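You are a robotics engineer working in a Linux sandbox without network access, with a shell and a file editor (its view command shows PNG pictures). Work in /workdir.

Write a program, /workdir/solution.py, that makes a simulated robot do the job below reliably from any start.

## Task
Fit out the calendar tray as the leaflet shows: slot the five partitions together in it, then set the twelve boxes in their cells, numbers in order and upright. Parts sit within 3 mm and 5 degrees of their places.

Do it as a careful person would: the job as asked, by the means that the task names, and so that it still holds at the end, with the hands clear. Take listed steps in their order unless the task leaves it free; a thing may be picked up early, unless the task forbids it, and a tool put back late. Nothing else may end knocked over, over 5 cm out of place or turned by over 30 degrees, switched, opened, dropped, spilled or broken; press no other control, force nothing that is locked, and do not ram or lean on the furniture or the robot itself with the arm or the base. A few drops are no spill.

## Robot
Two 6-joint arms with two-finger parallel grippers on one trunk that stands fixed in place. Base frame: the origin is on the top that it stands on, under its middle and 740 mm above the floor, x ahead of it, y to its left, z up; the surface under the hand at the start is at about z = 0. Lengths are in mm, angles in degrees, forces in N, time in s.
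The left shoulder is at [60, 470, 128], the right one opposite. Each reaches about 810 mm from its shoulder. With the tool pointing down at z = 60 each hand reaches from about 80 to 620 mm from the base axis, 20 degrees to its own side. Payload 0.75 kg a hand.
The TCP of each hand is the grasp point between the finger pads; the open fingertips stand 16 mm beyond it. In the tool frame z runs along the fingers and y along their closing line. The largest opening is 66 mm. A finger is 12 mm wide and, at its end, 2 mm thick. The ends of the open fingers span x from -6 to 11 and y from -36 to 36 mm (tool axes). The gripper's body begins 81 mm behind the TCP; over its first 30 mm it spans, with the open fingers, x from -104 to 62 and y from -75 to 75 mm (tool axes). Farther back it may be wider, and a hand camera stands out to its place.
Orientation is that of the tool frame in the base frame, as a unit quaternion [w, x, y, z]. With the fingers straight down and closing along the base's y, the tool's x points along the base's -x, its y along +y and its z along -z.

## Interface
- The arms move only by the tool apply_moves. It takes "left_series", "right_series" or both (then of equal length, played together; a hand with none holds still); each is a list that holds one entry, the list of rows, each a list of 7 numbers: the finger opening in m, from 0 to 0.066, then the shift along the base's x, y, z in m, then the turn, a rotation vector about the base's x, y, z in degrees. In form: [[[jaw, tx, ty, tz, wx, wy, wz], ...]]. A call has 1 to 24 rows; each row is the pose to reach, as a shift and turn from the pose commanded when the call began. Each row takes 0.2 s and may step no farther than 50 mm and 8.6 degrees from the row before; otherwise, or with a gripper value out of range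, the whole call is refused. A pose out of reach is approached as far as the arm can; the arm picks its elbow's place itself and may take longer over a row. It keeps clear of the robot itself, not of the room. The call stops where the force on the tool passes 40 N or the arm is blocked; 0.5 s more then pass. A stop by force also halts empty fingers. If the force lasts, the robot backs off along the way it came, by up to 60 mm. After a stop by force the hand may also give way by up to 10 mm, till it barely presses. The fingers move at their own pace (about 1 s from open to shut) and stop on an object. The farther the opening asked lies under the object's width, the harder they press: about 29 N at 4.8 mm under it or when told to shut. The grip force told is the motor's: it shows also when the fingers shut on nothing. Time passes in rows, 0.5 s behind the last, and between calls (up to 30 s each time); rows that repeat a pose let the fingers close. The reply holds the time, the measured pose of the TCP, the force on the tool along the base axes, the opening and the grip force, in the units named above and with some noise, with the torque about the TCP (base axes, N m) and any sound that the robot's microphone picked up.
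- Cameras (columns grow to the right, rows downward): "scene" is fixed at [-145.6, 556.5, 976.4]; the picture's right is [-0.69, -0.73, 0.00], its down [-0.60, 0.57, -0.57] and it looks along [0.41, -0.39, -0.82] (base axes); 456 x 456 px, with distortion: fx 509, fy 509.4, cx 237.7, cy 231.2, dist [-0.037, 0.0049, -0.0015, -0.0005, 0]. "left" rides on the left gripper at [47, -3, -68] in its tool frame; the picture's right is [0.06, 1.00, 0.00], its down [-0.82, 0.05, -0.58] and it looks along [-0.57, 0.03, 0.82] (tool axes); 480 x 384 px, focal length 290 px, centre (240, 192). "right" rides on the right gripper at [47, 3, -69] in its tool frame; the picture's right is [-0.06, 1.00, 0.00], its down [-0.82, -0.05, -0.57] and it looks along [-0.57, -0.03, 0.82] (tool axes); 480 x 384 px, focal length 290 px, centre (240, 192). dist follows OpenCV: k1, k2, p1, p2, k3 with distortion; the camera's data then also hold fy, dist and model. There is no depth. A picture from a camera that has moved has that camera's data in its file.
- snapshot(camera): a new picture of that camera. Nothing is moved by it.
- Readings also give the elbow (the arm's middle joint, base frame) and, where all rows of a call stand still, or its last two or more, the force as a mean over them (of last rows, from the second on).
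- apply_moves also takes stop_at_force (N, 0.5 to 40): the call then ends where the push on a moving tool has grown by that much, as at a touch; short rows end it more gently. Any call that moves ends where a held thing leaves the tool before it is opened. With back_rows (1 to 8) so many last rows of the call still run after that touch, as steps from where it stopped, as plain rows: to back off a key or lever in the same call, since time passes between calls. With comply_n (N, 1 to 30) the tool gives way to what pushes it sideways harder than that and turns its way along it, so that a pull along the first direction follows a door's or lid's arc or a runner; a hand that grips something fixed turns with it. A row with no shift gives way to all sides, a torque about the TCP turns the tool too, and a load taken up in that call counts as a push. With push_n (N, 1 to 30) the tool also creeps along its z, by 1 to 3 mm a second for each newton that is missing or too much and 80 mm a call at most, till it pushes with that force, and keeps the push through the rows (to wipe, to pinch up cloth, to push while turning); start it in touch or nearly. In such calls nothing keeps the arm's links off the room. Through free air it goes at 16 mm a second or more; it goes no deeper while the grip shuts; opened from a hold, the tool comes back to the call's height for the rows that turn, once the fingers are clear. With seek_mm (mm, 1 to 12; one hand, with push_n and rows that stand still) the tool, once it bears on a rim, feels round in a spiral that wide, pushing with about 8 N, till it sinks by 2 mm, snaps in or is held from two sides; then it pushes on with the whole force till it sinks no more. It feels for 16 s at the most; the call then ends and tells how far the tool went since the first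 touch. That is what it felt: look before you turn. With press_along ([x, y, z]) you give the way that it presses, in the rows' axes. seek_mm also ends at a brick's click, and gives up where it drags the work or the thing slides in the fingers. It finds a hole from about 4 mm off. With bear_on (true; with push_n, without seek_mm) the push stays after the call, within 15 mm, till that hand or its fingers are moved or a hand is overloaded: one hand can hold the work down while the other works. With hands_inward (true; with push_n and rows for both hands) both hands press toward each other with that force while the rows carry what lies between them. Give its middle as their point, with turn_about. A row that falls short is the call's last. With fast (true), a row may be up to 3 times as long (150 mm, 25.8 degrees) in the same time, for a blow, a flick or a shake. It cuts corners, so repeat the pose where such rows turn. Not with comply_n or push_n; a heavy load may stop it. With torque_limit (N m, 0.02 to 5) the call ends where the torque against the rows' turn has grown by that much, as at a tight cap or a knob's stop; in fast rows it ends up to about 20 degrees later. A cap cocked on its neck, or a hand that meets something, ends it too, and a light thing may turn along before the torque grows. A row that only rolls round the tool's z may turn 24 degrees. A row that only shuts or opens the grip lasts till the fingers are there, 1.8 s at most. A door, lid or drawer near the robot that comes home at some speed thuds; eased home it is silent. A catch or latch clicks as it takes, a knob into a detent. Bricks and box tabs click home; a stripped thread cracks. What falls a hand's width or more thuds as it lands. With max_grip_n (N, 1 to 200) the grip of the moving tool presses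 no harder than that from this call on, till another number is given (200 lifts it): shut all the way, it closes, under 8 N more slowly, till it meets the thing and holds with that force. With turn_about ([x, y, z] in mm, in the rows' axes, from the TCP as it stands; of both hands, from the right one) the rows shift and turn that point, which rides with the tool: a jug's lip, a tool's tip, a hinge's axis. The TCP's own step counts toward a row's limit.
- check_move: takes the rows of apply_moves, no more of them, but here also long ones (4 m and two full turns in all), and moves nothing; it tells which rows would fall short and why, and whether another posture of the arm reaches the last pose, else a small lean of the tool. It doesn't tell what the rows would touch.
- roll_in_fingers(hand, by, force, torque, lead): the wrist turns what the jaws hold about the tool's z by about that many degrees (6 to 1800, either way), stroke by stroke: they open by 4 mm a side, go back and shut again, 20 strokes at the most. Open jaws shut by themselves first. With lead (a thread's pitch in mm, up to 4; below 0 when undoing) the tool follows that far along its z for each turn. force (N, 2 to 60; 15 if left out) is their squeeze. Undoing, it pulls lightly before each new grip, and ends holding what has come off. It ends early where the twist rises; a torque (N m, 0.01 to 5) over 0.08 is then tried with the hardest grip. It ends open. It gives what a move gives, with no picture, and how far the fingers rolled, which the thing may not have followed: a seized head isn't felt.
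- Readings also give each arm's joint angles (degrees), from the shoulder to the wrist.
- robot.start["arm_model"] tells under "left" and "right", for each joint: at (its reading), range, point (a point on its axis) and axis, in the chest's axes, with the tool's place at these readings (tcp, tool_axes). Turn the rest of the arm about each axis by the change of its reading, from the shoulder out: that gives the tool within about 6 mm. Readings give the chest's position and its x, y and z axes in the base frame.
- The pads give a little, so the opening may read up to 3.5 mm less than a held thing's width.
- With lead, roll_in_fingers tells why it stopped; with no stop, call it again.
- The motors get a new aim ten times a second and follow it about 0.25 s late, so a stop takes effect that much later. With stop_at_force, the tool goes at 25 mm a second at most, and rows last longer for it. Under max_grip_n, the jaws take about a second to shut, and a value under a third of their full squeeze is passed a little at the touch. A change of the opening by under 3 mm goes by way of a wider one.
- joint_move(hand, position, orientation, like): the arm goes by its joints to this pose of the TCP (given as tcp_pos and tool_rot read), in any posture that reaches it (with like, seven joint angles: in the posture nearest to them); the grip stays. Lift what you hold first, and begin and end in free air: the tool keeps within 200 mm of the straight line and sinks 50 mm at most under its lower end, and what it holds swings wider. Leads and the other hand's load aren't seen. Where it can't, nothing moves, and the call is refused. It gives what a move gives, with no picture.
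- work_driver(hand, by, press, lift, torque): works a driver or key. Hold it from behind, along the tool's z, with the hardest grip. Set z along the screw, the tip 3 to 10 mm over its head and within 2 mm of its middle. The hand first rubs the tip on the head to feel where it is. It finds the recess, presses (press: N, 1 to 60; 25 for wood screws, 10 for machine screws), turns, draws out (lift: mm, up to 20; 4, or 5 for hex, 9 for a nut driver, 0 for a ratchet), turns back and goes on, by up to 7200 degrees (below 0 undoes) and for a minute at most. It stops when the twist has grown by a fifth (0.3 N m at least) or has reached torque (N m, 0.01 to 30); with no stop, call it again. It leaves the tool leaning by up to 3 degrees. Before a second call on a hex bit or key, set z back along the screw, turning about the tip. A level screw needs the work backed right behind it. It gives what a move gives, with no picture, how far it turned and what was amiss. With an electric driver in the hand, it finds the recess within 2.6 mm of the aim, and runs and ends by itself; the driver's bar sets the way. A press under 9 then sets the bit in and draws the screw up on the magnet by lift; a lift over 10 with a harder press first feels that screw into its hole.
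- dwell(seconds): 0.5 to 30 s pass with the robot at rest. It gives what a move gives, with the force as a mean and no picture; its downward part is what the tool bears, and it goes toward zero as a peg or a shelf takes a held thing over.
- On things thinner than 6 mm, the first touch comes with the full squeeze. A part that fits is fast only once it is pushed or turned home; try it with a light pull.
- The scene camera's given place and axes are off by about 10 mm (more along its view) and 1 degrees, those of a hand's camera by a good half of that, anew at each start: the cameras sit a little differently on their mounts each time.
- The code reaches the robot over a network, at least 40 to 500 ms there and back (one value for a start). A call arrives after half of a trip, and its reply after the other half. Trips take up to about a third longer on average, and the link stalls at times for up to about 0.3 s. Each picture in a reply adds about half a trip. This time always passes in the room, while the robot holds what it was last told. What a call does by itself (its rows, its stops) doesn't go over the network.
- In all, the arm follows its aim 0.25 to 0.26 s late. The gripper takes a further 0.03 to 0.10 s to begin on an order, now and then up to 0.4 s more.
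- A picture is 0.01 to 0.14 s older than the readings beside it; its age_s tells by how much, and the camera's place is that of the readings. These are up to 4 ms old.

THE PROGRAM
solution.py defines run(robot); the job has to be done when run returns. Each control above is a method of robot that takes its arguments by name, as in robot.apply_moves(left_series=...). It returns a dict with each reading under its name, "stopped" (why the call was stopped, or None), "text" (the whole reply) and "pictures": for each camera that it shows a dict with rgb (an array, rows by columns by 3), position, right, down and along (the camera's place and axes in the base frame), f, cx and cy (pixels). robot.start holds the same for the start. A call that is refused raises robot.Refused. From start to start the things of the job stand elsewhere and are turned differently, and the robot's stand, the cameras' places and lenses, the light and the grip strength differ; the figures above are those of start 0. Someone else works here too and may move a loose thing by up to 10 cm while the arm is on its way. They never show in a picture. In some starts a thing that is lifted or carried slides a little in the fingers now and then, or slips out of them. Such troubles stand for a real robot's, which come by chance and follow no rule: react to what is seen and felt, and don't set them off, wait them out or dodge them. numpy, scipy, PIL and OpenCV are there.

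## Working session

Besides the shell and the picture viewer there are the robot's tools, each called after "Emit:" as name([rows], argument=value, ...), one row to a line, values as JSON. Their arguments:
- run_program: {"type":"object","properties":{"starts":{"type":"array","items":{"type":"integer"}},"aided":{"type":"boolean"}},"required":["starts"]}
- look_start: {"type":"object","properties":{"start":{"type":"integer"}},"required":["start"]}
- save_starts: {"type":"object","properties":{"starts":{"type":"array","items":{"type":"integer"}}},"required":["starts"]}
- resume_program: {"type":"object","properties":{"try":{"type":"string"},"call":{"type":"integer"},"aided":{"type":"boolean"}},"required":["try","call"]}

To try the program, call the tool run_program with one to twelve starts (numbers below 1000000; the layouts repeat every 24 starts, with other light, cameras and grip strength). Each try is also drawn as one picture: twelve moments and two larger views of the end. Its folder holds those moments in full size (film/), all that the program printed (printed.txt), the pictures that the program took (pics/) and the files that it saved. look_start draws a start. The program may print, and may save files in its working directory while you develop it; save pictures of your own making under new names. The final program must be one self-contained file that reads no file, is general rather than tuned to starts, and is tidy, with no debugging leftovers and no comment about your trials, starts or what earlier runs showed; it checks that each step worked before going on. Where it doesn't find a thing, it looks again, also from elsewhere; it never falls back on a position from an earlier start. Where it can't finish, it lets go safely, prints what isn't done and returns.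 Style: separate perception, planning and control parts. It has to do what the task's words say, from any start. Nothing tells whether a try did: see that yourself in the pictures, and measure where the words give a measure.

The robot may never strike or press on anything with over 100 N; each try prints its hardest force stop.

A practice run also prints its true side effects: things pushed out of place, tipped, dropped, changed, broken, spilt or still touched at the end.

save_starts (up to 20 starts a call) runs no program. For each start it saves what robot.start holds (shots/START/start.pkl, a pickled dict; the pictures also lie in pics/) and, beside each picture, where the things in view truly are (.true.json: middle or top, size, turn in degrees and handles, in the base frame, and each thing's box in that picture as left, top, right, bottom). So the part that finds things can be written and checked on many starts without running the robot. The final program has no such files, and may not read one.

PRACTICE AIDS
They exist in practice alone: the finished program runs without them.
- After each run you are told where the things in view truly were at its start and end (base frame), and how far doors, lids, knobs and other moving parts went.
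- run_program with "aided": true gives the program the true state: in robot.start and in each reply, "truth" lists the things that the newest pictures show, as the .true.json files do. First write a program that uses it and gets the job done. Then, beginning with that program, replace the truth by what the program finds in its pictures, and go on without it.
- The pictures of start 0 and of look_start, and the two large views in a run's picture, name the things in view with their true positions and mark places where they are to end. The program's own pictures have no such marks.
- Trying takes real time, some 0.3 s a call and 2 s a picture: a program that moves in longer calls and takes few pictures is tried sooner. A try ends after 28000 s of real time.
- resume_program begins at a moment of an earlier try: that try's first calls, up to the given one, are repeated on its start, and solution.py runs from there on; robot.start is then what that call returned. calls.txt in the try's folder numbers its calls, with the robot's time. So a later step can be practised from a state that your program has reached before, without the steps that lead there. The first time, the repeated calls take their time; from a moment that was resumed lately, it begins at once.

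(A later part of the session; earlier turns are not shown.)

```bash
cd /workdir && ls && wc -l src/*.py && cat dev/mk.sh && ls runs | tail -20
```

```text
dev
pics
runs
shots
solution.py
src
start0
view
   108 src/a_math.py
   144 src/b_models.py
   343 src/c_fit.py
   235 src/d_find.py
    81 src/d_find2.py
    85 src/e_calibration.py
   183 src/e_world.py
    80 src/f_kinematics.py
   310 src/g_planning.py
   176 src/h_control.py
   413 src/i_job.py
  2158 total
#!/bin/bash
cd /workdir; cat src/*.py dev/wrap.py "$@" > solution.py; python -m pyflakes solution.py 2>/dev/null; python -c "import ast;ast.parse(open('solution.py').read())"
022_start109
022_start110
022_start111
023_start107
024_start106
025_start104
026_start104
027_start106
028_start200
028_start201
028_start202
028_start203
029_start200
029_start201
029_start202
029_start203
030_start204
030_start205
030_start206
030_start207
```

```bash
cd /workdir && cat src/g_planning.py
```

```text
# =====================================================================================
# Planning: grips, routes and viewpoints
# =====================================================================================

PINCH = np.array([3.0, 0.0, 9.0])
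TRAVEL_HEIGHT = 82.0
CLUTTER_HEIGHT = FLOOR + KNOB_TOP
ROW_SHIFT, ROW_TURN = 42.0, 7.5
SHORT_OF_WALL, SWAY = 1.0, 3.5
FULL_SQUEEZE, GENTLE_SQUEEZE = 200, 9

Grip = namedtuple("Grip", "hand width force cost")
Move = namedtuple("Move", "arm grip target seat")


def gap_for(width):
    """The opening with which the fingers come and go."""
    return min(WIDEST, width + 16)


def grips_of(kind):
    """The hand's poses in a part's frame: low on a box's knob, or on a partition's upper edge."""
    leans = range(-30, 31, 5)
    if kind.is_box:
        options = [(0, KNOB_AT, BOX_HEIGHT + 8 + abs(lean) / 17, yaw, lean) for yaw in range(0, 360, 10) for lean in leans]
    else:
        spots = (-45, -30, -15, 0, 15, 30, 45) if kind is LONG else (-50, -6, 0, 6, 50)
        options = [(x, 0, CARD_HEIGHT - (13 if kind is SHORT and abs(x) > 20 else 17), yaw, lean)
                   for x in spots for yaw in (0, 180) for lean in leans]
    return [Grip(hand_pose(x, y, z, yaw, lean) @ pose(-PINCH), 2 * KNOB_RADIUS if kind.is_box else CARD,
                 FULL_SQUEEZE, abs(x) / 30 + ((lean + 5) / 21) ** 2) for x, y, z, yaw, lean in options]


def body_grips(kind):
    """The hand's poses across a box's body, from all round it. Its card would give under a full squeeze."""
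    return [Grip(hand_pose(0, 0, BOX_HEIGHT / 2, yaw, lean) @ pose(-PINCH - (0, 0, back)),
                 kind.size[1 if yaw % 180 == 0 else 0], GENTLE_SQUEEZE, back / 8)
            for yaw in range(0, 360, 90) for lean in range(-180, 180, 10) for back in (0, 6, 12)]


def approach(hand):
    """The way up from a grip along which open fingers stay beside what they straddle."""
    closing = hand[:3, 1]
    return unit(UP - closing[2] * closing)


def standing(placed, shape):
    """The pose, raised or lowered till the shape touches the table."""
    return raised(placed, -apply(placed, np.concatenate([solid.corners for solid in shape]))[:, 2].min())


def edge_points(shape, spacing):
    edges = np.concatenate([solid.edges for solid in shape])
    return np.concatenate([np.linspace(a, b, 2 + int(np.linalg.norm(b - a) / spacing))[:-1] for a, b in edges])


def in_rows(way):
    """Cuts a way, given as a function of the shares done, into steps that fit a row each."""
    trial = way(np.linspace(0, 1, 7))
    steps = np.array([difference(a, b) for a, b in zip(trial, trial[1:])]).reshape(-1, 2, 3)
    count = math.ceil(len(steps) * np.max(np.linalg.norm(steps, axis=2) / (ROW_SHIFT, ROW_TURN)) + 1e-6)
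    return way(np.arange(1, count + 1) / count)


def straight(start, goal, pace=ROW_SHIFT):
    """The rows from one pose to another, `pace` mm long at most and with turns to match."""
    change = difference(start, goal)
    limits = pace, min(ROW_TURN, pace / 3)
    count = max(1, math.ceil(np.max(np.linalg.norm(change.reshape(2, 3), axis=1) / limits)))
    return [displaced(start, change * (i + 1) / count) for i in range(count)]


def entry_path(kind, target, toward, wrist):
    """A part's poses on its way into the tray, the first just over it and the last well inside.

    It goes in with one end or corner first, a little short of the wall. The wrist alone then
    swings it to that wall, so that the wall and not the aim decides where the rest comes down.
    A partition also sways as it sinks, so that its other end finds its groove.
    """
    way = np.sign(apply(inverse(target), toward)) * (1, kind.is_box, 0)
    lip, rise, first, lean_on = (CARD_HEIGHT - BOX_BEVEL, 4, 1.5, 1.5) if kind.is_box else (RIM - FLOOR, 10, 3, 1.2)
    tilt = np.cross((0, 0, 1), way * rise / kind.size) / RAD
    swung = tilt - np.cross((0, 0, 1), way * (SHORT_OF_WALL + lean_on) / wrist[2]) / RAD
    stages = [(-SHORT_OF_WALL, 0, -6, tilt), (-SHORT_OF_WALL, 0, first, tilt), (lean_on, 0, first + 2, swung)]
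    if kind.is_box:
        stages += [(lean_on, 0, 12, swung), (0, 0, 14, np.zeros(3))]
    else:
        stages += [(lean_on, aside, depth, swung + (aside / wrist[2] / RAD, 0, 0))
                   for aside, depth in zip([SWAY, -SWAY] * 4 + [0], np.linspace(6, 15, 9))]
    return [target @ pose(way * along + (0, aside, lip - depth)) @ turned_about(way * kind.size / 2, turn)
            for along, aside, depth, turn in stages]


class Obstacles:
    """The faces of many convex solids, to measure how far points keep from them."""

    def __init__(self, bodies):
        solids = [(body.pose, solid) for body in bodies for solid in body.shape]
        self.normals = np.concatenate([solid.normals @ placed[:3, :3].T for placed, solid in solids])
        self.offsets = np.concatenate([solid.offsets + solid.normals @ placed[:3, :3].T @ placed[:3, 3]
                                       for placed, solid in solids])
        self.starts = np.cumsum([0] + [len(solid.offsets) for _, solid in solids[:-1]])

    def distance(self, points):
        return np.maximum.reduceat(points @ self.normals.T - self.offsets, self.starts, axis=1).min()


class Planner:
    """Chooses how the arms take, carry and watch the parts. All poses are true ones."""

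    BODY_POINTS = edge_points(GRIPPER_BODY, 30)

    def __init__(self, arms, world):
        self.arms, self.world = arms, world
        self.grips, self.failed = {kind: grips_of(kind) for kind in KINDS}, {kind: [] for kind in KINDS}

    def _slack(self, arm, hands):
        return arm.kinematics.slack(self.world.calibration.joints(arm.side, hands))

    def _obstacles(self, arm, beside=None, hands=()):
        """All that an arm must keep clear of, save one part; `hands` are poses of the other hand."""
        bodies = [body for body in self.world.bodies() if body not in (beside, arm.load)]
        gripper = GRIPPER_BODY + finger_shape(WIDEST)
        return Obstacles(bodies + self.world.surroundings() + [Frame(hand, gripper) for hand in hands])

    def _room(self, arm, hand, points, obstacles, floor=CLUTTER_HEIGHT):
        """How far the given points of the hand, and with a margin the bulk of the arm, keep clear."""
        body = apply(hand, self.BODY_POINTS)
        forearm = np.linspace(*arm.kinematics.joint_places(arm.kinematics.solve(hand))[1:], 6)
        return min(obstacles.distance(apply(hand, points)), obstacles.distance(body) - 8,
                   body[:, 2].min() - floor - 8, obstacles.distance(forearm) - 50)

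    def _grip_costs(self, kind, grips):
        """The grips' own costs, higher for those like the ones that have just failed."""
        hands = np.array([grip.hand for grip in grips])
        unlike = [np.sum((hands - grip.hand)[:, :3, :3] ** 2, axis=(1, 2)) for grip in self.failed[kind]]
        return np.array([grip.cost for grip in grips]) + sum(np.exp(-each) for each in unlike)

    def _costs(self, arm, kind, places):
        """For each of these places of a part and each grip, how awkward it is; infinite if out of reach.

        A stretched elbow counts against a grip: it makes the hand's height uncertain.
        """
        hands = np.asarray(places)[:, None] @ np.array([grip.hand for grip in self.grips[kind]])
        joints = self.world.calibration.joints(arm.side, hands)
        slack = np.minimum(arm.kinematics.slack(joints), self._slack(arm, raised(hands, TRAVEL_HEIGHT)))
        stretch = np.maximum(0, 68 - joints[..., 2]) / 14
        costs = self._grip_costs(kind, self.grips[kind]) + 2 * np.exp(-slack / 8) + stretch ** 2
        return np.where(slack > 3, costs, np.inf)

    def _leg(self, part, start, target):
        """The best cost, arm and grip that take a part from one place to another; None if there is none."""
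        costs = np.array([self._costs(arm, part.kind, [start, target]).sum(0) for arm in self.arms])
        fingers = edge_points(finger_shape(gap_for(self.grips[part.kind][0].width)), 5)
        obstacles = self._obstacles(self.arms[0], beside=part)
        for side, index in zip(*np.unravel_index(np.argsort(costs, axis=None), costs.shape)):
            arm, grip = self.arms[side], self.grips[part.kind][index]
            if np.isinf(costs[side, index]):
                break
            if all(self._room(arm, raised(place @ grip.hand, 2), fingers, obstacles) > 2.5 for place in (start, target)):
                return costs[side, index], arm, grip
        return None

    def _stopovers(self, part, seat):
        """Where a part may wait for a new grip: a partition in free grooves, a box on the bare table."""
        if not part.is_box:
            return [(self.world.place_of(other), other) for other in self.world.free_seats([part.kind])
                    if other is not seat]
        return [(flat_pose(x, y, 0, yaw), None) for x, y in self.world.bare_spots(part) for yaw in range(0, 360, 30)]

    def next_move(self, part, seat):
        """Takes a part to its seat if one easy grip does it, or else to a stopover; None if nothing does."""
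        target = self.world.place_of(seat)
        direct = self._leg(part, part.pose, target)
        best, bar = (Move(*direct[1:], target, seat), direct[0] - 3) if direct else (None, np.inf)
        stopovers = self._stopovers(part, seat) if bar > 0 else []
        if stopovers:
            places = [part.pose, target] + [place for place, _ in stopovers]
            costs = np.array([self._costs(arm, part.kind, places) for arm in self.arms])
            totals = sum((costs[:, end, None] + costs[:, 2:]).min((0, 2)) for end in (0, 1))
            totals += [np.linalg.norm(place[:2, 3] - target[:2, 3]) / 1000 for place, _ in stopovers]
            for index in np.argsort(totals)[:40]:
                if totals[index] >= bar:
                    break
                place, groove = stopovers[index]
                first, second = self._leg(part, part.pose, place), self._leg(part, place, target)
                if first and second and first[0] + second[0] < bar:
                    return Move(*first[1:], place, groove)
        return best

    def _clear(self, arm, hand, grip, obstacles):
        """Whether open fingers can come down to a pose that may lean far, and close there."""
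        fingers = edge_points(finger_shape(gap_for(grip.width)), 6)
        way = [shifted(hand, height * approach(hand)) for height in (0, 20, 50)]
        return (self._slack(arm, np.array(way)).min() > 4 and apply(hand, fingers)[:, 2].min() > 4
                and all(self._room(arm, each, fingers, obstacles, RACK_HEIGHT) > 2 for each in way))

    def _set_downs(self, arm, grip, lean, part):
        """The poses of a part on bare table in which it is held with this lean of the hand, the easiest first."""
        places = np.array([standing(hand_pose(0, 0, 0, yaw, lean) @ inverse(grip.hand), part.shape)
                           for yaw in range(0, 360, 30)])
        places[:, :2, 3] = -places[:, :2, 2] * BOX_HEIGHT / 2
        places = np.concatenate([shifted(places, (*spot, 0)) for spot in self.world.bare_spots(part)] or [places[:0]])
        slack = np.minimum(*(self._slack(arm, raised(places @ grip.hand, height)) for height in (0, TRAVEL_HEIGHT)))
        return [places[index] for index in np.argsort(-slack)[:40] if slack[index] > 8]

    def righting(self, part):
        """Takes a fallen box to bare table, as nearly upright as one grip can turn it; None if none holds it."""
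        grips, options = self.grips[part.kind][::2] + body_grips(part.kind), []
        for grip, cost in zip(grips, self._grip_costs(part.kind, grips)):
            steep, roll = 180 - tilt_of(part.pose @ grip.hand), abs((part.pose @ grip.hand)[2, 1]) / RAD
            if steep < 48 and roll < 35:
                for lean in (0, -15, 15, -30, 30, 42):
                    tilt = tilt_of(hand_pose(0, 0, 0, 0, lean) @ inverse(grip.hand))
                    options.append((cost + tilt / 12 + 10 * (tilt > 33) + (steep / 25) ** 2 + (lean / 25) ** 2 + roll / 12,
                                    grip, lean))
        obstacles = self._obstacles(self.arms[0], beside=part)
        for _, grip, lean in sorted(options, key=lambda option: option[0]):
            for arm in self.arms:
                if self._clear(arm, part.pose @ grip.hand, grip, obstacles):
                    for place in self._set_downs(arm, grip, lean, part):
                        if self._clear(arm, place @ grip.hand, grip, obstacles):
                            return Move(arm, grip, place, None)
        return None

    def awkwardness(self, part):
        return min(self._costs(arm, part.kind, [part.pose]).min() for arm in self.arms)

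    def can_place(self, arm, target):
        """Whether an arm can bring its load to a place, as it now sits in the fingers."""
        hand, fingers = target @ arm.grip, edge_points(finger_shape(arm.opening), 5)
        return (self._slack(arm, np.array([hand, raised(hand, 40)])).min() > -3
                and self._room(arm, hand, fingers, self._obstacles(arm), floor=RACK_HEIGHT) > -2)

    def entry(self, arm, target, attempt):
        """The load's way into the tray; the end near the shoulder leads, save in every third attempt."""
        shoulder, wrist = arm.kinematics.shoulder, apply(arm.grip, (0, 0, -arm.kinematics.lengths[2]))
        near, far = (entry_path(arm.load.kind, target, toward, wrist)
                     for toward in (shoulder, 2 * target[:3, 3] - shoulder))
        return far if attempt % 3 == 2 and self._slack(arm, raised(far[0] @ arm.grip, 40)) > 1 else near

    def pressing(self, part, target):
        """The arm, and its pose at the end, that presses a part's highest end home with shut fingers."""
        if part.is_box:
            spot, yaws = (0, KNOB_AT, KNOB_TOP), range(0, 360, 30)
        else:
            spot, yaws = (math.copysign(part.kind.size[0] / 2 - 30, part.pose[2, 0]), 0, CARD_HEIGHT), (90, -90)
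        fingers = edge_points(finger_shape(0), 5)
        for lean, yaw, arm in itertools.product((0, -10, 10, -20, 20), yaws, self.arms):
            hand = target @ hand_pose(*spot, yaw, lean) @ pose(-FINGERTIP)
            if (self._slack(arm, np.array([hand, raised(hand, TRAVEL_HEIGHT)])).min() > 5
                    and self._room(arm, raised(hand, 2), fingers, self._obstacles(arm, beside=part)) > 1):
                return arm, hand
        return None, None

    def _carried_points(self, arm):
        points = edge_points(finger_shape(arm.opening), 12)
        if arm.load:
            points = np.vstack([points, apply(inverse(arm.grip), edge_points(arm.load.shape[:1], 20)),
                                apply(inverse(arm.grip), edge_points(arm.load.shape, 300))])
        return points

    def aloft(self, arm, hand, height=TRAVEL_HEIGHT):
        """The pose lifted, if need be, till the fingers and their load are at this height."""
        return raised(hand, max(0, height - apply(hand, self._carried_points(arm))[:, 2].min()))

    def _ways(self, arm, start, goal):
        """Ways over everything between two poses, the plainest first."""
        kinematics = arm.kinematics
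        for extra, hubs in itertools.product((0, 30, 70), ((), (1,), (0,), (0, 1))):
            ends = [kinematics.within_reach(self.aloft(arm, hand, TRAVEL_HEIGHT + extra))
                    for hand in (start, raised(goal, 10))]
            corners = [ends[0], *(self._at_hub(arm, ends[end]) for end in hubs), ends[1]]
            way = ends[:1] + [kinematics.within_reach(hand) for a, b in zip(corners, corners[1:])
                              for hand in in_rows(lambda shares: kinematics.sweep(a, b, shares))]
            if self._slack(arm, np.array(way)).min() > min(0, self._slack(arm, start)) - 1:
                yield way

    def route(self, arm, goal):
        """The rows that lift the hand, take it over everything and lower it to the goal; None if blocked."""
        if self._slack(arm, goal) < 0:
            return None
        start, points = self.world.hand(arm), self._carried_points(arm)
        obstacles = self._obstacles(arm, hands=[self.world.hand(other) for other in self.arms if other is not arm])
        for margin in (12, 4):
            for way in self._ways(arm, start, goal):
                at_first, at_last = (self._room(arm, hand, points, obstacles) - 2 for hand in (way[0], way[-1]))
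                if all(self._room(arm, hand, points, obstacles) > min(margin, at_first, max(at_last, 0)) for hand in way):
                    return straight(start, way[0]) + way[1:] + straight(way[-1], goal)
        return None

    @staticmethod
    def _at_hub(arm, hand):
        """The hand as it is turned on the wrist, drawn back to the open space before the shoulder."""
        joints = arm.kinematics.solve(hand)
        hub = arm.kinematics.forward(np.array([min(joints[0], 35), 0, 85, *joints[3:]]))
        return arm.kinematics.within_reach(raised(hub, max(hand[2, 3], 170) - hub[2, 3]))

    def viewpoint(self, arm, point, options, hands=()):
        """The first of the options (bearing, slope, distance) from which an open hand can look at a point."""
        obstacles, fingers = self._obstacles(arm, hands=hands), edge_points(finger_shape(WIDEST), 12)
        for bearing, slope, distance in options:
            turn = hand_pose(0, 0, 0, bearing, 72 - slope)[:3, :3]
            camera = point - distance * rotation((0, 0, bearing)) @ rotation((0, slope, 0))[:, 0]
            hand = pose(camera - turn @ arm.mount[:3, 3], turn)
            if (self._slack(arm, hand) > 8 and self.aloft(arm, hand)[2, 3] == hand[2, 3]
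                    and self._room(arm, hand, fingers, obstacles) > 25):
                yield hand
```

```bash
cd /workdir && cat src/i_job.py
```

```text
# =====================================================================================
# The job
# =====================================================================================

# Poses (x, y, z, yaw, lean) of the right hand.
REST = (250, -350, 240, 0, 0)
SURVEY = [(300, -190, 280, -165, -20), (340, -170, 280, 150, -20), (220, -270, 280, 100, -20),
          (380, -270, 280, 70, -10), (380, -390, 280, 30, -10), (360, -510, 280, -10, -15), (260, -350, 280, -95, -15)]


class Job:
    ROUNDS, SPARE_TRIES, TRIES_A_SEARCH, TRIES_AN_ENTRY, TRIES_A_PRESS = 3, 5, 8, 6, 5
    SCAN_TURNS = (15, -15, 30, -30, 0)
    SURELY_INSIDE = 11.0

    def __init__(self, robot):
        self.arms = [Arm(side, robot.start) for side in ("left", "right")]
        self.world = World(self.arms)
        self.planner, self.driver = Planner(self.arms, self.world), Driver(robot, self.world)
        self.scans_left = {kind: list(self.SCAN_TURNS) for kind in KINDS}

    # ---- Getting about and looking

    def other(self, arm):
        return self.arms[1 - self.arms.index(arm)]

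    def go(self, arm, goal):
        route = self.planner.route(arm, goal)
        if not route:
            raise Trouble("there is no free way")
        self.driver.travel({arm: route})

    def rest(self, *arms):
        """Takes these hands out of the way; where one is hemmed in, the other hand makes room first."""
        for arm in arms:
            if np.linalg.norm(difference(arm.read, arm.posed(*REST))[:3]) > 40:
                if not self.planner.route(arm, arm.posed(*REST)):
                    self.go(self.other(arm), self.other(arm).posed(*REST))
                self.go(arm, arm.posed(*REST))

    def aim_camera(self, arm, point, options, hands=()):
        """Takes a hand to the first of these viewpoints that it can get to; tells whether there was one."""
        arm.jaw = WIDEST
        for hand in itertools.islice(self.planner.viewpoint(arm, point, options, hands), 5):
            route = self.planner.route(arm, hand)
            if route:
                self.driver.travel({arm: route})
                return True
        return False

    def look_at(self, point, options):
        """A view of a point by the nearer hand that can take one."""
        for arm in sorted(self.arms, key=lambda arm: np.linalg.norm(point - arm.kinematics.shoulder)):
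            if not arm.load:
                if not self.other(arm).load:
                    self.rest(self.other(arm))
                if self.aim_camera(arm, point, options):
                    return self.driver.look(arm)
        raise Trouble("there is no place to look from")

    def look_around(self, point, distances):
        """Views of a point from all sides that a hand can get to."""
        views = []
        for bearing in (-90, 180, 0, 90):
            with contextlib.suppress(Trouble):
                views.append(self.look_at(point, [(bearing + aside, slope, distance) for distance in distances
                                                  for aside in (0, 25, -25) for slope in (55, 45, 65, 75)]))
        if not views:
            raise Trouble("there is no place to look from")
        return views

    def scan(self, turn):
        """Views of the whole table, with the hands turned by so many degrees from their usual way."""
        views = []
        for x, y, z, yaw, lean in SURVEY:
            routes = {arm: self.planner.route(arm, arm.posed(x, y, z, yaw + turn, lean)) for arm in self.arms}
            routes = {arm: route for arm, route in routes.items() if route}
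            if routes:
                self.driver.travel(routes)
                views += [self.driver.look(arm) for arm in routes]
        self.rest(*self.arms)
        return views

    def survey(self):
        """Finds the cameras' true places, the tray, the arms' errors, the leaflet and the parts."""
        self.rest(*self.arms)
        views = self.scan(0)
        for arm in self.arms:
            own = [view for view in views if view.side == arm.side]
            arm.mount, arm.tint = locate_camera(own, arm.mount), table_tint(own)
            for view in own:
                view.mount, view.tint = arm.mount, arm.tint
                view.cover_fingers(WIDEST)
        if not self.world.find_tray(views) and not self.world.find_tray(self.scan(20)):
            raise Trouble("the tray isn't to be seen")
        for arm in self.arms:
            for bearing, distance in ((40, 290), (90, 250), (130, 270), (0, 220)):
                options = [(arm.sign * (bearing + aside), slope, distance)
                           for aside in (0, 15, -15) for slope in (60, 50, 70)]
                if self.aim_camera(arm, self.world.tray.pose[:3, 3], options):
                    self.world.calibrate(self.driver.look(arm))
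            self.rest(arm)
        self.world.calibration.anchor()
        self.world.refresh(views)
        self.world.find_leaflet(views)
        self.world.update(views)
        self.world.note_racks()

    def examine(self, part, attempt):
        """Looks at a loose part from close by; tells whether it, or one like it, stands there."""
        turns = np.roll((90, -90, 60, -60, 120, -120, 30, -30, 150, -150, 0, 180), -2 * attempt)
        view = self.look_at(part.middle, [(yaw_of(part.pose) + turn, slope, distance)
                                          for distance in (230, 290) for turn in turns for slope in (55, 65, 45)])
        return self.world.recognise(view, part)

    def search(self, kind):
        """Looks around where a part went missing, or else all over the table; gives a box that lies awry."""
        world = self.world
        if kind in world.last_seen:
            views = self.look_around(world.last_seen.pop(kind), (320, 270, 220))
        elif self.scans_left[kind]:
            views = self.scan(self.scans_left[kind].pop(0))
        else:
            raise Trouble("it isn't to be seen anywhere")
        world.update(views)
        if kind.is_box and not any(part.kind is kind for part in world.loose()):
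            for point in itertools.islice(spot_strays(world.evidences(views, kind)), 3):
                with contextlib.suppress(Trouble):
                    part = world.add_fallen(self.look_around(point, (200, 250, 310)), kind, point)
                    if part:
                        return part
        return None

    def find(self, kind):
        """A loose part of this kind that has just been seen from close by."""
        world, examined = self.world, []
        for part in world.loose():
            if part.kind is kind and part.has_fallen:
                world.forget(part, part.middle)
        for attempt in range(self.TRIES_A_SEARCH):
            alike = [part for part in world.loose() if part.kind.colour == kind.colour and part not in examined
                     and not part.has_fallen and self.planner.awkwardness(part) < np.inf]
            part = min(alike, key=lambda part: (part.kind is not kind, self.planner.awkwardness(part)), default=None)
            if part is None or part.kind is not kind and kind in world.last_seen:
                part = self.search(kind)
                if part:
                    return part
            else:
                examined.append(part)
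                if self.examine(part, attempt) and part.kind is kind:
                    return part
        raise Trouble("it isn't to be seen")

    # ---- Handling

    def pick(self, part, move):
        arm, grip, driver = move.arm, move.grip, self.driver
        aims = (40, 29) if not part.is_box else (31, 20, 8) if grip.width < BOX_HEIGHT else (55, 42, 20)
        self.rest(self.other(arm))
        arm.jaw, believed = WIDEST, part.pose
        self.go(arm, self.planner.aloft(arm, raised(part.pose @ grip.hand, aims[0] + 10)))
        if not self.world.refine(driver.look(arm), part) or np.abs(step_between(believed, part.pose)).max() > 12:
            raise Trouble("it isn't where it was")
        arm.jaw, hand = gap_for(grip.width), part.pose @ grip.hand
        driver.home_in(arm, hand, aims, approach(hand))
        if not driver.lower(arm, hand, (0,) if part.is_box else (14, 0), approach(hand)):
            raise Trouble("something is in the fingers' way")
        driver.set_jaw(arm, 0, grip.force)
        arm.load, arm.grip, arm.width = part, inverse(part.pose) @ self.world.hand(arm), grip.width
        arm.source, part.seat = Source(part.pose, part.seat, self.world.hand(arm)), None
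        self.check_grip(arm)
        driver.lift(arm, 36)
        self.check_grip(arm)

    @staticmethod
    def check_grip(arm):
        if not arm.holds:
            raise Trouble("it isn't in the fingers")

    def sight(self, arm, watchers):
        """Measures the load against the tray, and with that its place in the hand."""
        self.check_grip(arm)
        if not self.world.track(arm, [self.driver.look(each) for each in (arm, *watchers)]):
            raise Trouble("it can't be made out in the hand")

    def take_aim(self, arm, watchers, target):
        self.sight(arm, watchers)
        if not self.planner.can_place(arm, target):
            raise Trouble("it hangs askew in the fingers")

    def post_watcher(self, arm, target):
        """Puts the other hand where it sees the load from the side, which the holding hand doesn't."""
        options = [(yaw_of(target) + turn, slope, distance) for distance in (240, 280, 320) for slope in (45, 35)
                   for turn in (60, -60, 120, -120, 45, -45, 135, -135, 30, -30, 150, -150)]
        hands = [raised(target @ arm.grip, height) for height in (0, 40, 80)]
        posted = self.aim_camera(self.other(arm), apply(target, (0, 0, 45)), options, hands)
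        return [self.other(arm)] if posted else []

    def insert(self, arm, watchers, target, attempt):
        """One try at bringing the load so far into its place in the tray that it can be let go."""
        driver, part, path = self.driver, arm.load, self.planner.entry(arm, target, attempt)
        driver.home_in(arm, path[0] @ arm.grip, (20,))
        self.take_aim(arm, watchers, target)
        driver.home_in(arm, path[0] @ arm.grip, (10, 0))
        driver.glide(arm, [placed @ arm.grip for placed in path[1:]], pace=2)
        if not part.is_box:
            driver.make_up_depth(arm)
            self.check_entry(arm, watchers, target)
        driver.lower(arm, target @ arm.grip, (10, -1))
        part.pose = self.world.hand(arm) @ inverse(arm.grip)
        if step_between(target, part.pose)[2] > self.SURELY_INSIDE:
            self.check_entry(arm, watchers, target)

    def check_entry(self, arm, watchers, target):
        """Looks whether the load has entered; if not, turns it level, so that it won't wedge on its way out."""
        self.sight(arm, watchers)
        if not has_entered(arm.load, target):
            self.driver.glide(arm, [raised(target, foot_heights(arm.load, target).max() + 1) @ arm.grip], pace=2)
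            raise Trouble("it has caught on an edge")

    def enter(self, arm, watchers, target):
        """Tries again and again till the load is in its place, or has left the fingers there."""
        for attempt in range(self.TRIES_AN_ENTRY):
            try:
                return self.insert(arm, watchers, target, attempt)
            except Trouble:
                if not arm.holds:
                    return
                self.driver.lift(arm, (target @ arm.grip)[2, 3] + 70 - self.world.hand(arm)[2, 3])
                if not self.planner.can_place(arm, target):
                    break
        raise Trouble("it won't go in")

    def press(self, part, target):
        arm, hand = self.planner.pressing(part, target)
        if arm is None:
            raise Trouble("no hand can press it home")
        self.rest(self.other(arm))
        arm.jaw, proud = 0, foot_heights(part, target).max()
        self.go(arm, self.planner.aloft(arm, hand))
        self.driver.home_in(arm, hand, (proud + 20, proud + 8))
        self.driver.lower(arm, hand, [*np.arange(proud - 6, 0, -8), -3])
        self.driver.lift(arm, 36)

    def seated_view(self, part, turn):
        """A view of a part in the tray from its side; `turn` picks another one."""
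        turns = np.roll((70, -70, 110, -110, 50, -50, 130, -130), -turn)
        return self.look_at(part.middle, [(yaw_of(part.pose) + aside, slope, distance)
                                          for distance in (230, 290) for aside in turns for slope in (50, 60, 40)])

    def settle(self, part, views):
        """Sees that a part which was let go in the tray has gone home, and presses it there if it hasn't."""
        target = self.world.place_of(part.seat)
        for attempt in range(self.TRIES_A_PRESS):
            if self.world.measure_seated(part, views):
                if sits_at(part, target):
                    part.pose = target
                    return
                if has_entered(part, target):
                    self.press(part, target)
            views = [self.seated_view(part, attempt)]
        part.seat = None
        raise Trouble("it hasn't gone home")

    def set_down(self, arm, target):
        """Stands the load on the table or in its rack."""
        self.driver.home_in(arm, target @ arm.grip, (55,))
        self.take_aim(arm, [], target)
        self.driver.home_in(arm, target @ arm.grip, (35, 16))
        self.driver.lower(arm, target @ arm.grip, (6, -2))
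        arm.load.pose = target

    def place(self, arm, target, seat):
        part = arm.load
        above = target if seat is None else raised(self.planner.entry(arm, target, 0)[0], 30)
        self.go(arm, self.planner.aloft(arm, above @ arm.grip))
        if seat is None:
            self.set_down(arm, target)
            self.let_go(arm)
            return
        watchers = self.post_watcher(arm, target)
        self.enter(arm, watchers, target)
        part.seat = seat
        self.let_go(arm)
        self.settle(part, [self.driver.look(each) for each in (arm, *watchers)])

    def let_go(self, arm):
        arm.load, arm.meant = None, arm.read
        self.driver.set_jaw(arm, gap_for(arm.width))
        self.driver.lift(arm, 36)

    def lay_down(self, arm, hands):
        """Lowers the hand to one of these poses till its load bears there, however it hangs, and lets go."""
        for hand in hands:
            route = self.planner.route(arm, self.planner.aloft(arm, hand))
            if route:
                self.driver.travel({arm: route})
                self.driver.home_in(arm, hand, (60, 45))
                self.driver.lower(arm, hand, range(30, -5, -8))
                self.world.forget(arm.load, (hand @ inverse(arm.grip))[:3, 3])
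                self.let_go(arm)
                return
        raise Trouble("there is no room to put it down")

    def put_back(self, arm):
        """Takes the load back to where it stood, by sight or else as it was lifted; failing that, to bare table."""
        source = arm.source
        self.rest(self.other(arm))
        if tilt_of(source.pose) < 5:
            with contextlib.suppress(Trouble):
                self.place(arm, source.pose, source.seat)
        if arm.holds:
            held = standing(self.world.hand(arm) @ inverse(arm.grip), arm.load.shape)
            hands = [pose((x, y, held[2, 3]), held[:3, :3]) @ arm.grip for x, y in self.world.bare_spots(arm.load)]
            self.lay_down(arm, hands if source.seat else [source.hand, *hands])

    def free_hands(self):
        """After a trouble, puts away what the hands still hold, and opens those that have lost their load."""
        for arm in self.arms:
            if arm.holds:
                self.put_back(arm)
            if arm.load:
                if arm.load.is_box:
                    self.world.forget(arm.load, self.world.hand(arm)[:3, 3])
                arm.load.pose = arm.source.pose
                self.let_go(arm)

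    # ---- The steps

    def stand_up(self, part):
        """Takes a box that lies awry to bare table, and turns it upright or part of the way there."""
        move = self.planner.righting(part) if part.is_box else None
        if move is None:
            raise Trouble("no hand can take it to its place")
        self.planner.failed[part.kind].append(move.grip)
        self.pick(part, move)
        self.lay_down(move.arm, [move.target @ move.arm.grip])
        self.planner.failed[part.kind].clear()

    def fill(self, kind):
        """Brings a part of this kind to the farthest of its free seats, which leaves the nearer ones as stopovers.

        A box that no grip takes there is stood up instead, for the next try.
        """
        part = self.find(kind)
        seat = max(self.world.free_seats([kind]),
                   key=lambda seat: np.linalg.norm(self.world.place_of(seat)[:2, 3] - part.pose[:2, 3]))
        if has_entered(part, self.world.place_of(seat)):
            views, part.seat = [self.seated_view(part, 0)], seat
            self.settle(part, views)
        while part.seat is not seat:
            move = self.planner.next_move(part, seat) if tilt_of(part.pose) < 45 else None
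            if move is None:
                self.stand_up(part)
                return
            self.planner.failed[kind].append(move.grip)
            self.pick(part, move)
            self.place(move.arm, move.target, move.seat)
            self.planner.failed[kind].clear()

    def inspect(self, kinds):
        """Sees that the seated parts of these kinds are still home."""
        tray = self.world.tray.pose
        views = [self.look_at(apply(tray, (along, 0, RIM)), [(yaw_of(tray) + turn + aside, slope, 270)
                                                             for aside in (0, 25, -25) for slope in (55, 65, 45)])
                 for along, turn in ((-30, 40), (30, 140))]
        for part in [part for part in self.world.parts if part.seat and part.kind in kinds]:
            self.settle(part, views)

    def attempt(self, name, step, *arguments):
        """Runs a step with free hands; tells whether it worked."""
        try:
            self.free_hands()
            step(*arguments)
            return True
        except Trouble as trouble:
            print(f"{name}: {trouble}")
            return False

    def complete(self, kinds, must_wait):
        """Fills the seats of these kinds in their order; where they `must_wait`, none is passed over."""
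        for _ in range(self.ROUNDS):
            for kind in kinds:
                for _ in range(len(self.world.free_seats([kind])) + self.SPARE_TRIES):
                    if self.world.free_seats([kind]):
                        self.attempt(kind.name, self.fill, kind)
                if must_wait and self.world.free_seats([kind]):
                    break
            if self.attempt("inspection", self.inspect, kinds) and not self.world.free_seats(kinds):
                return True
        return not self.world.free_seats(kinds)

    def run(self):
        if self.attempt("survey", self.survey) and self.complete((LONG, SHORT), must_wait=True):
            self.complete(BOXES, must_wait=False)

    def finish(self):
        """Takes the hands away, empty, and says what is left to do."""
        for _ in range(3):
            if self.attempt("withdrawing", self.rest, *self.arms):
                break
        missing = [seat.kind.name for seat in self.world.free_seats()]
        print(f"Not done: {', '.join(missing)}." if missing else "The tray is fitted out.")


def run(robot):
    job = Job(robot)
    try:
        job.run()
    finally:
        job.finish()
```

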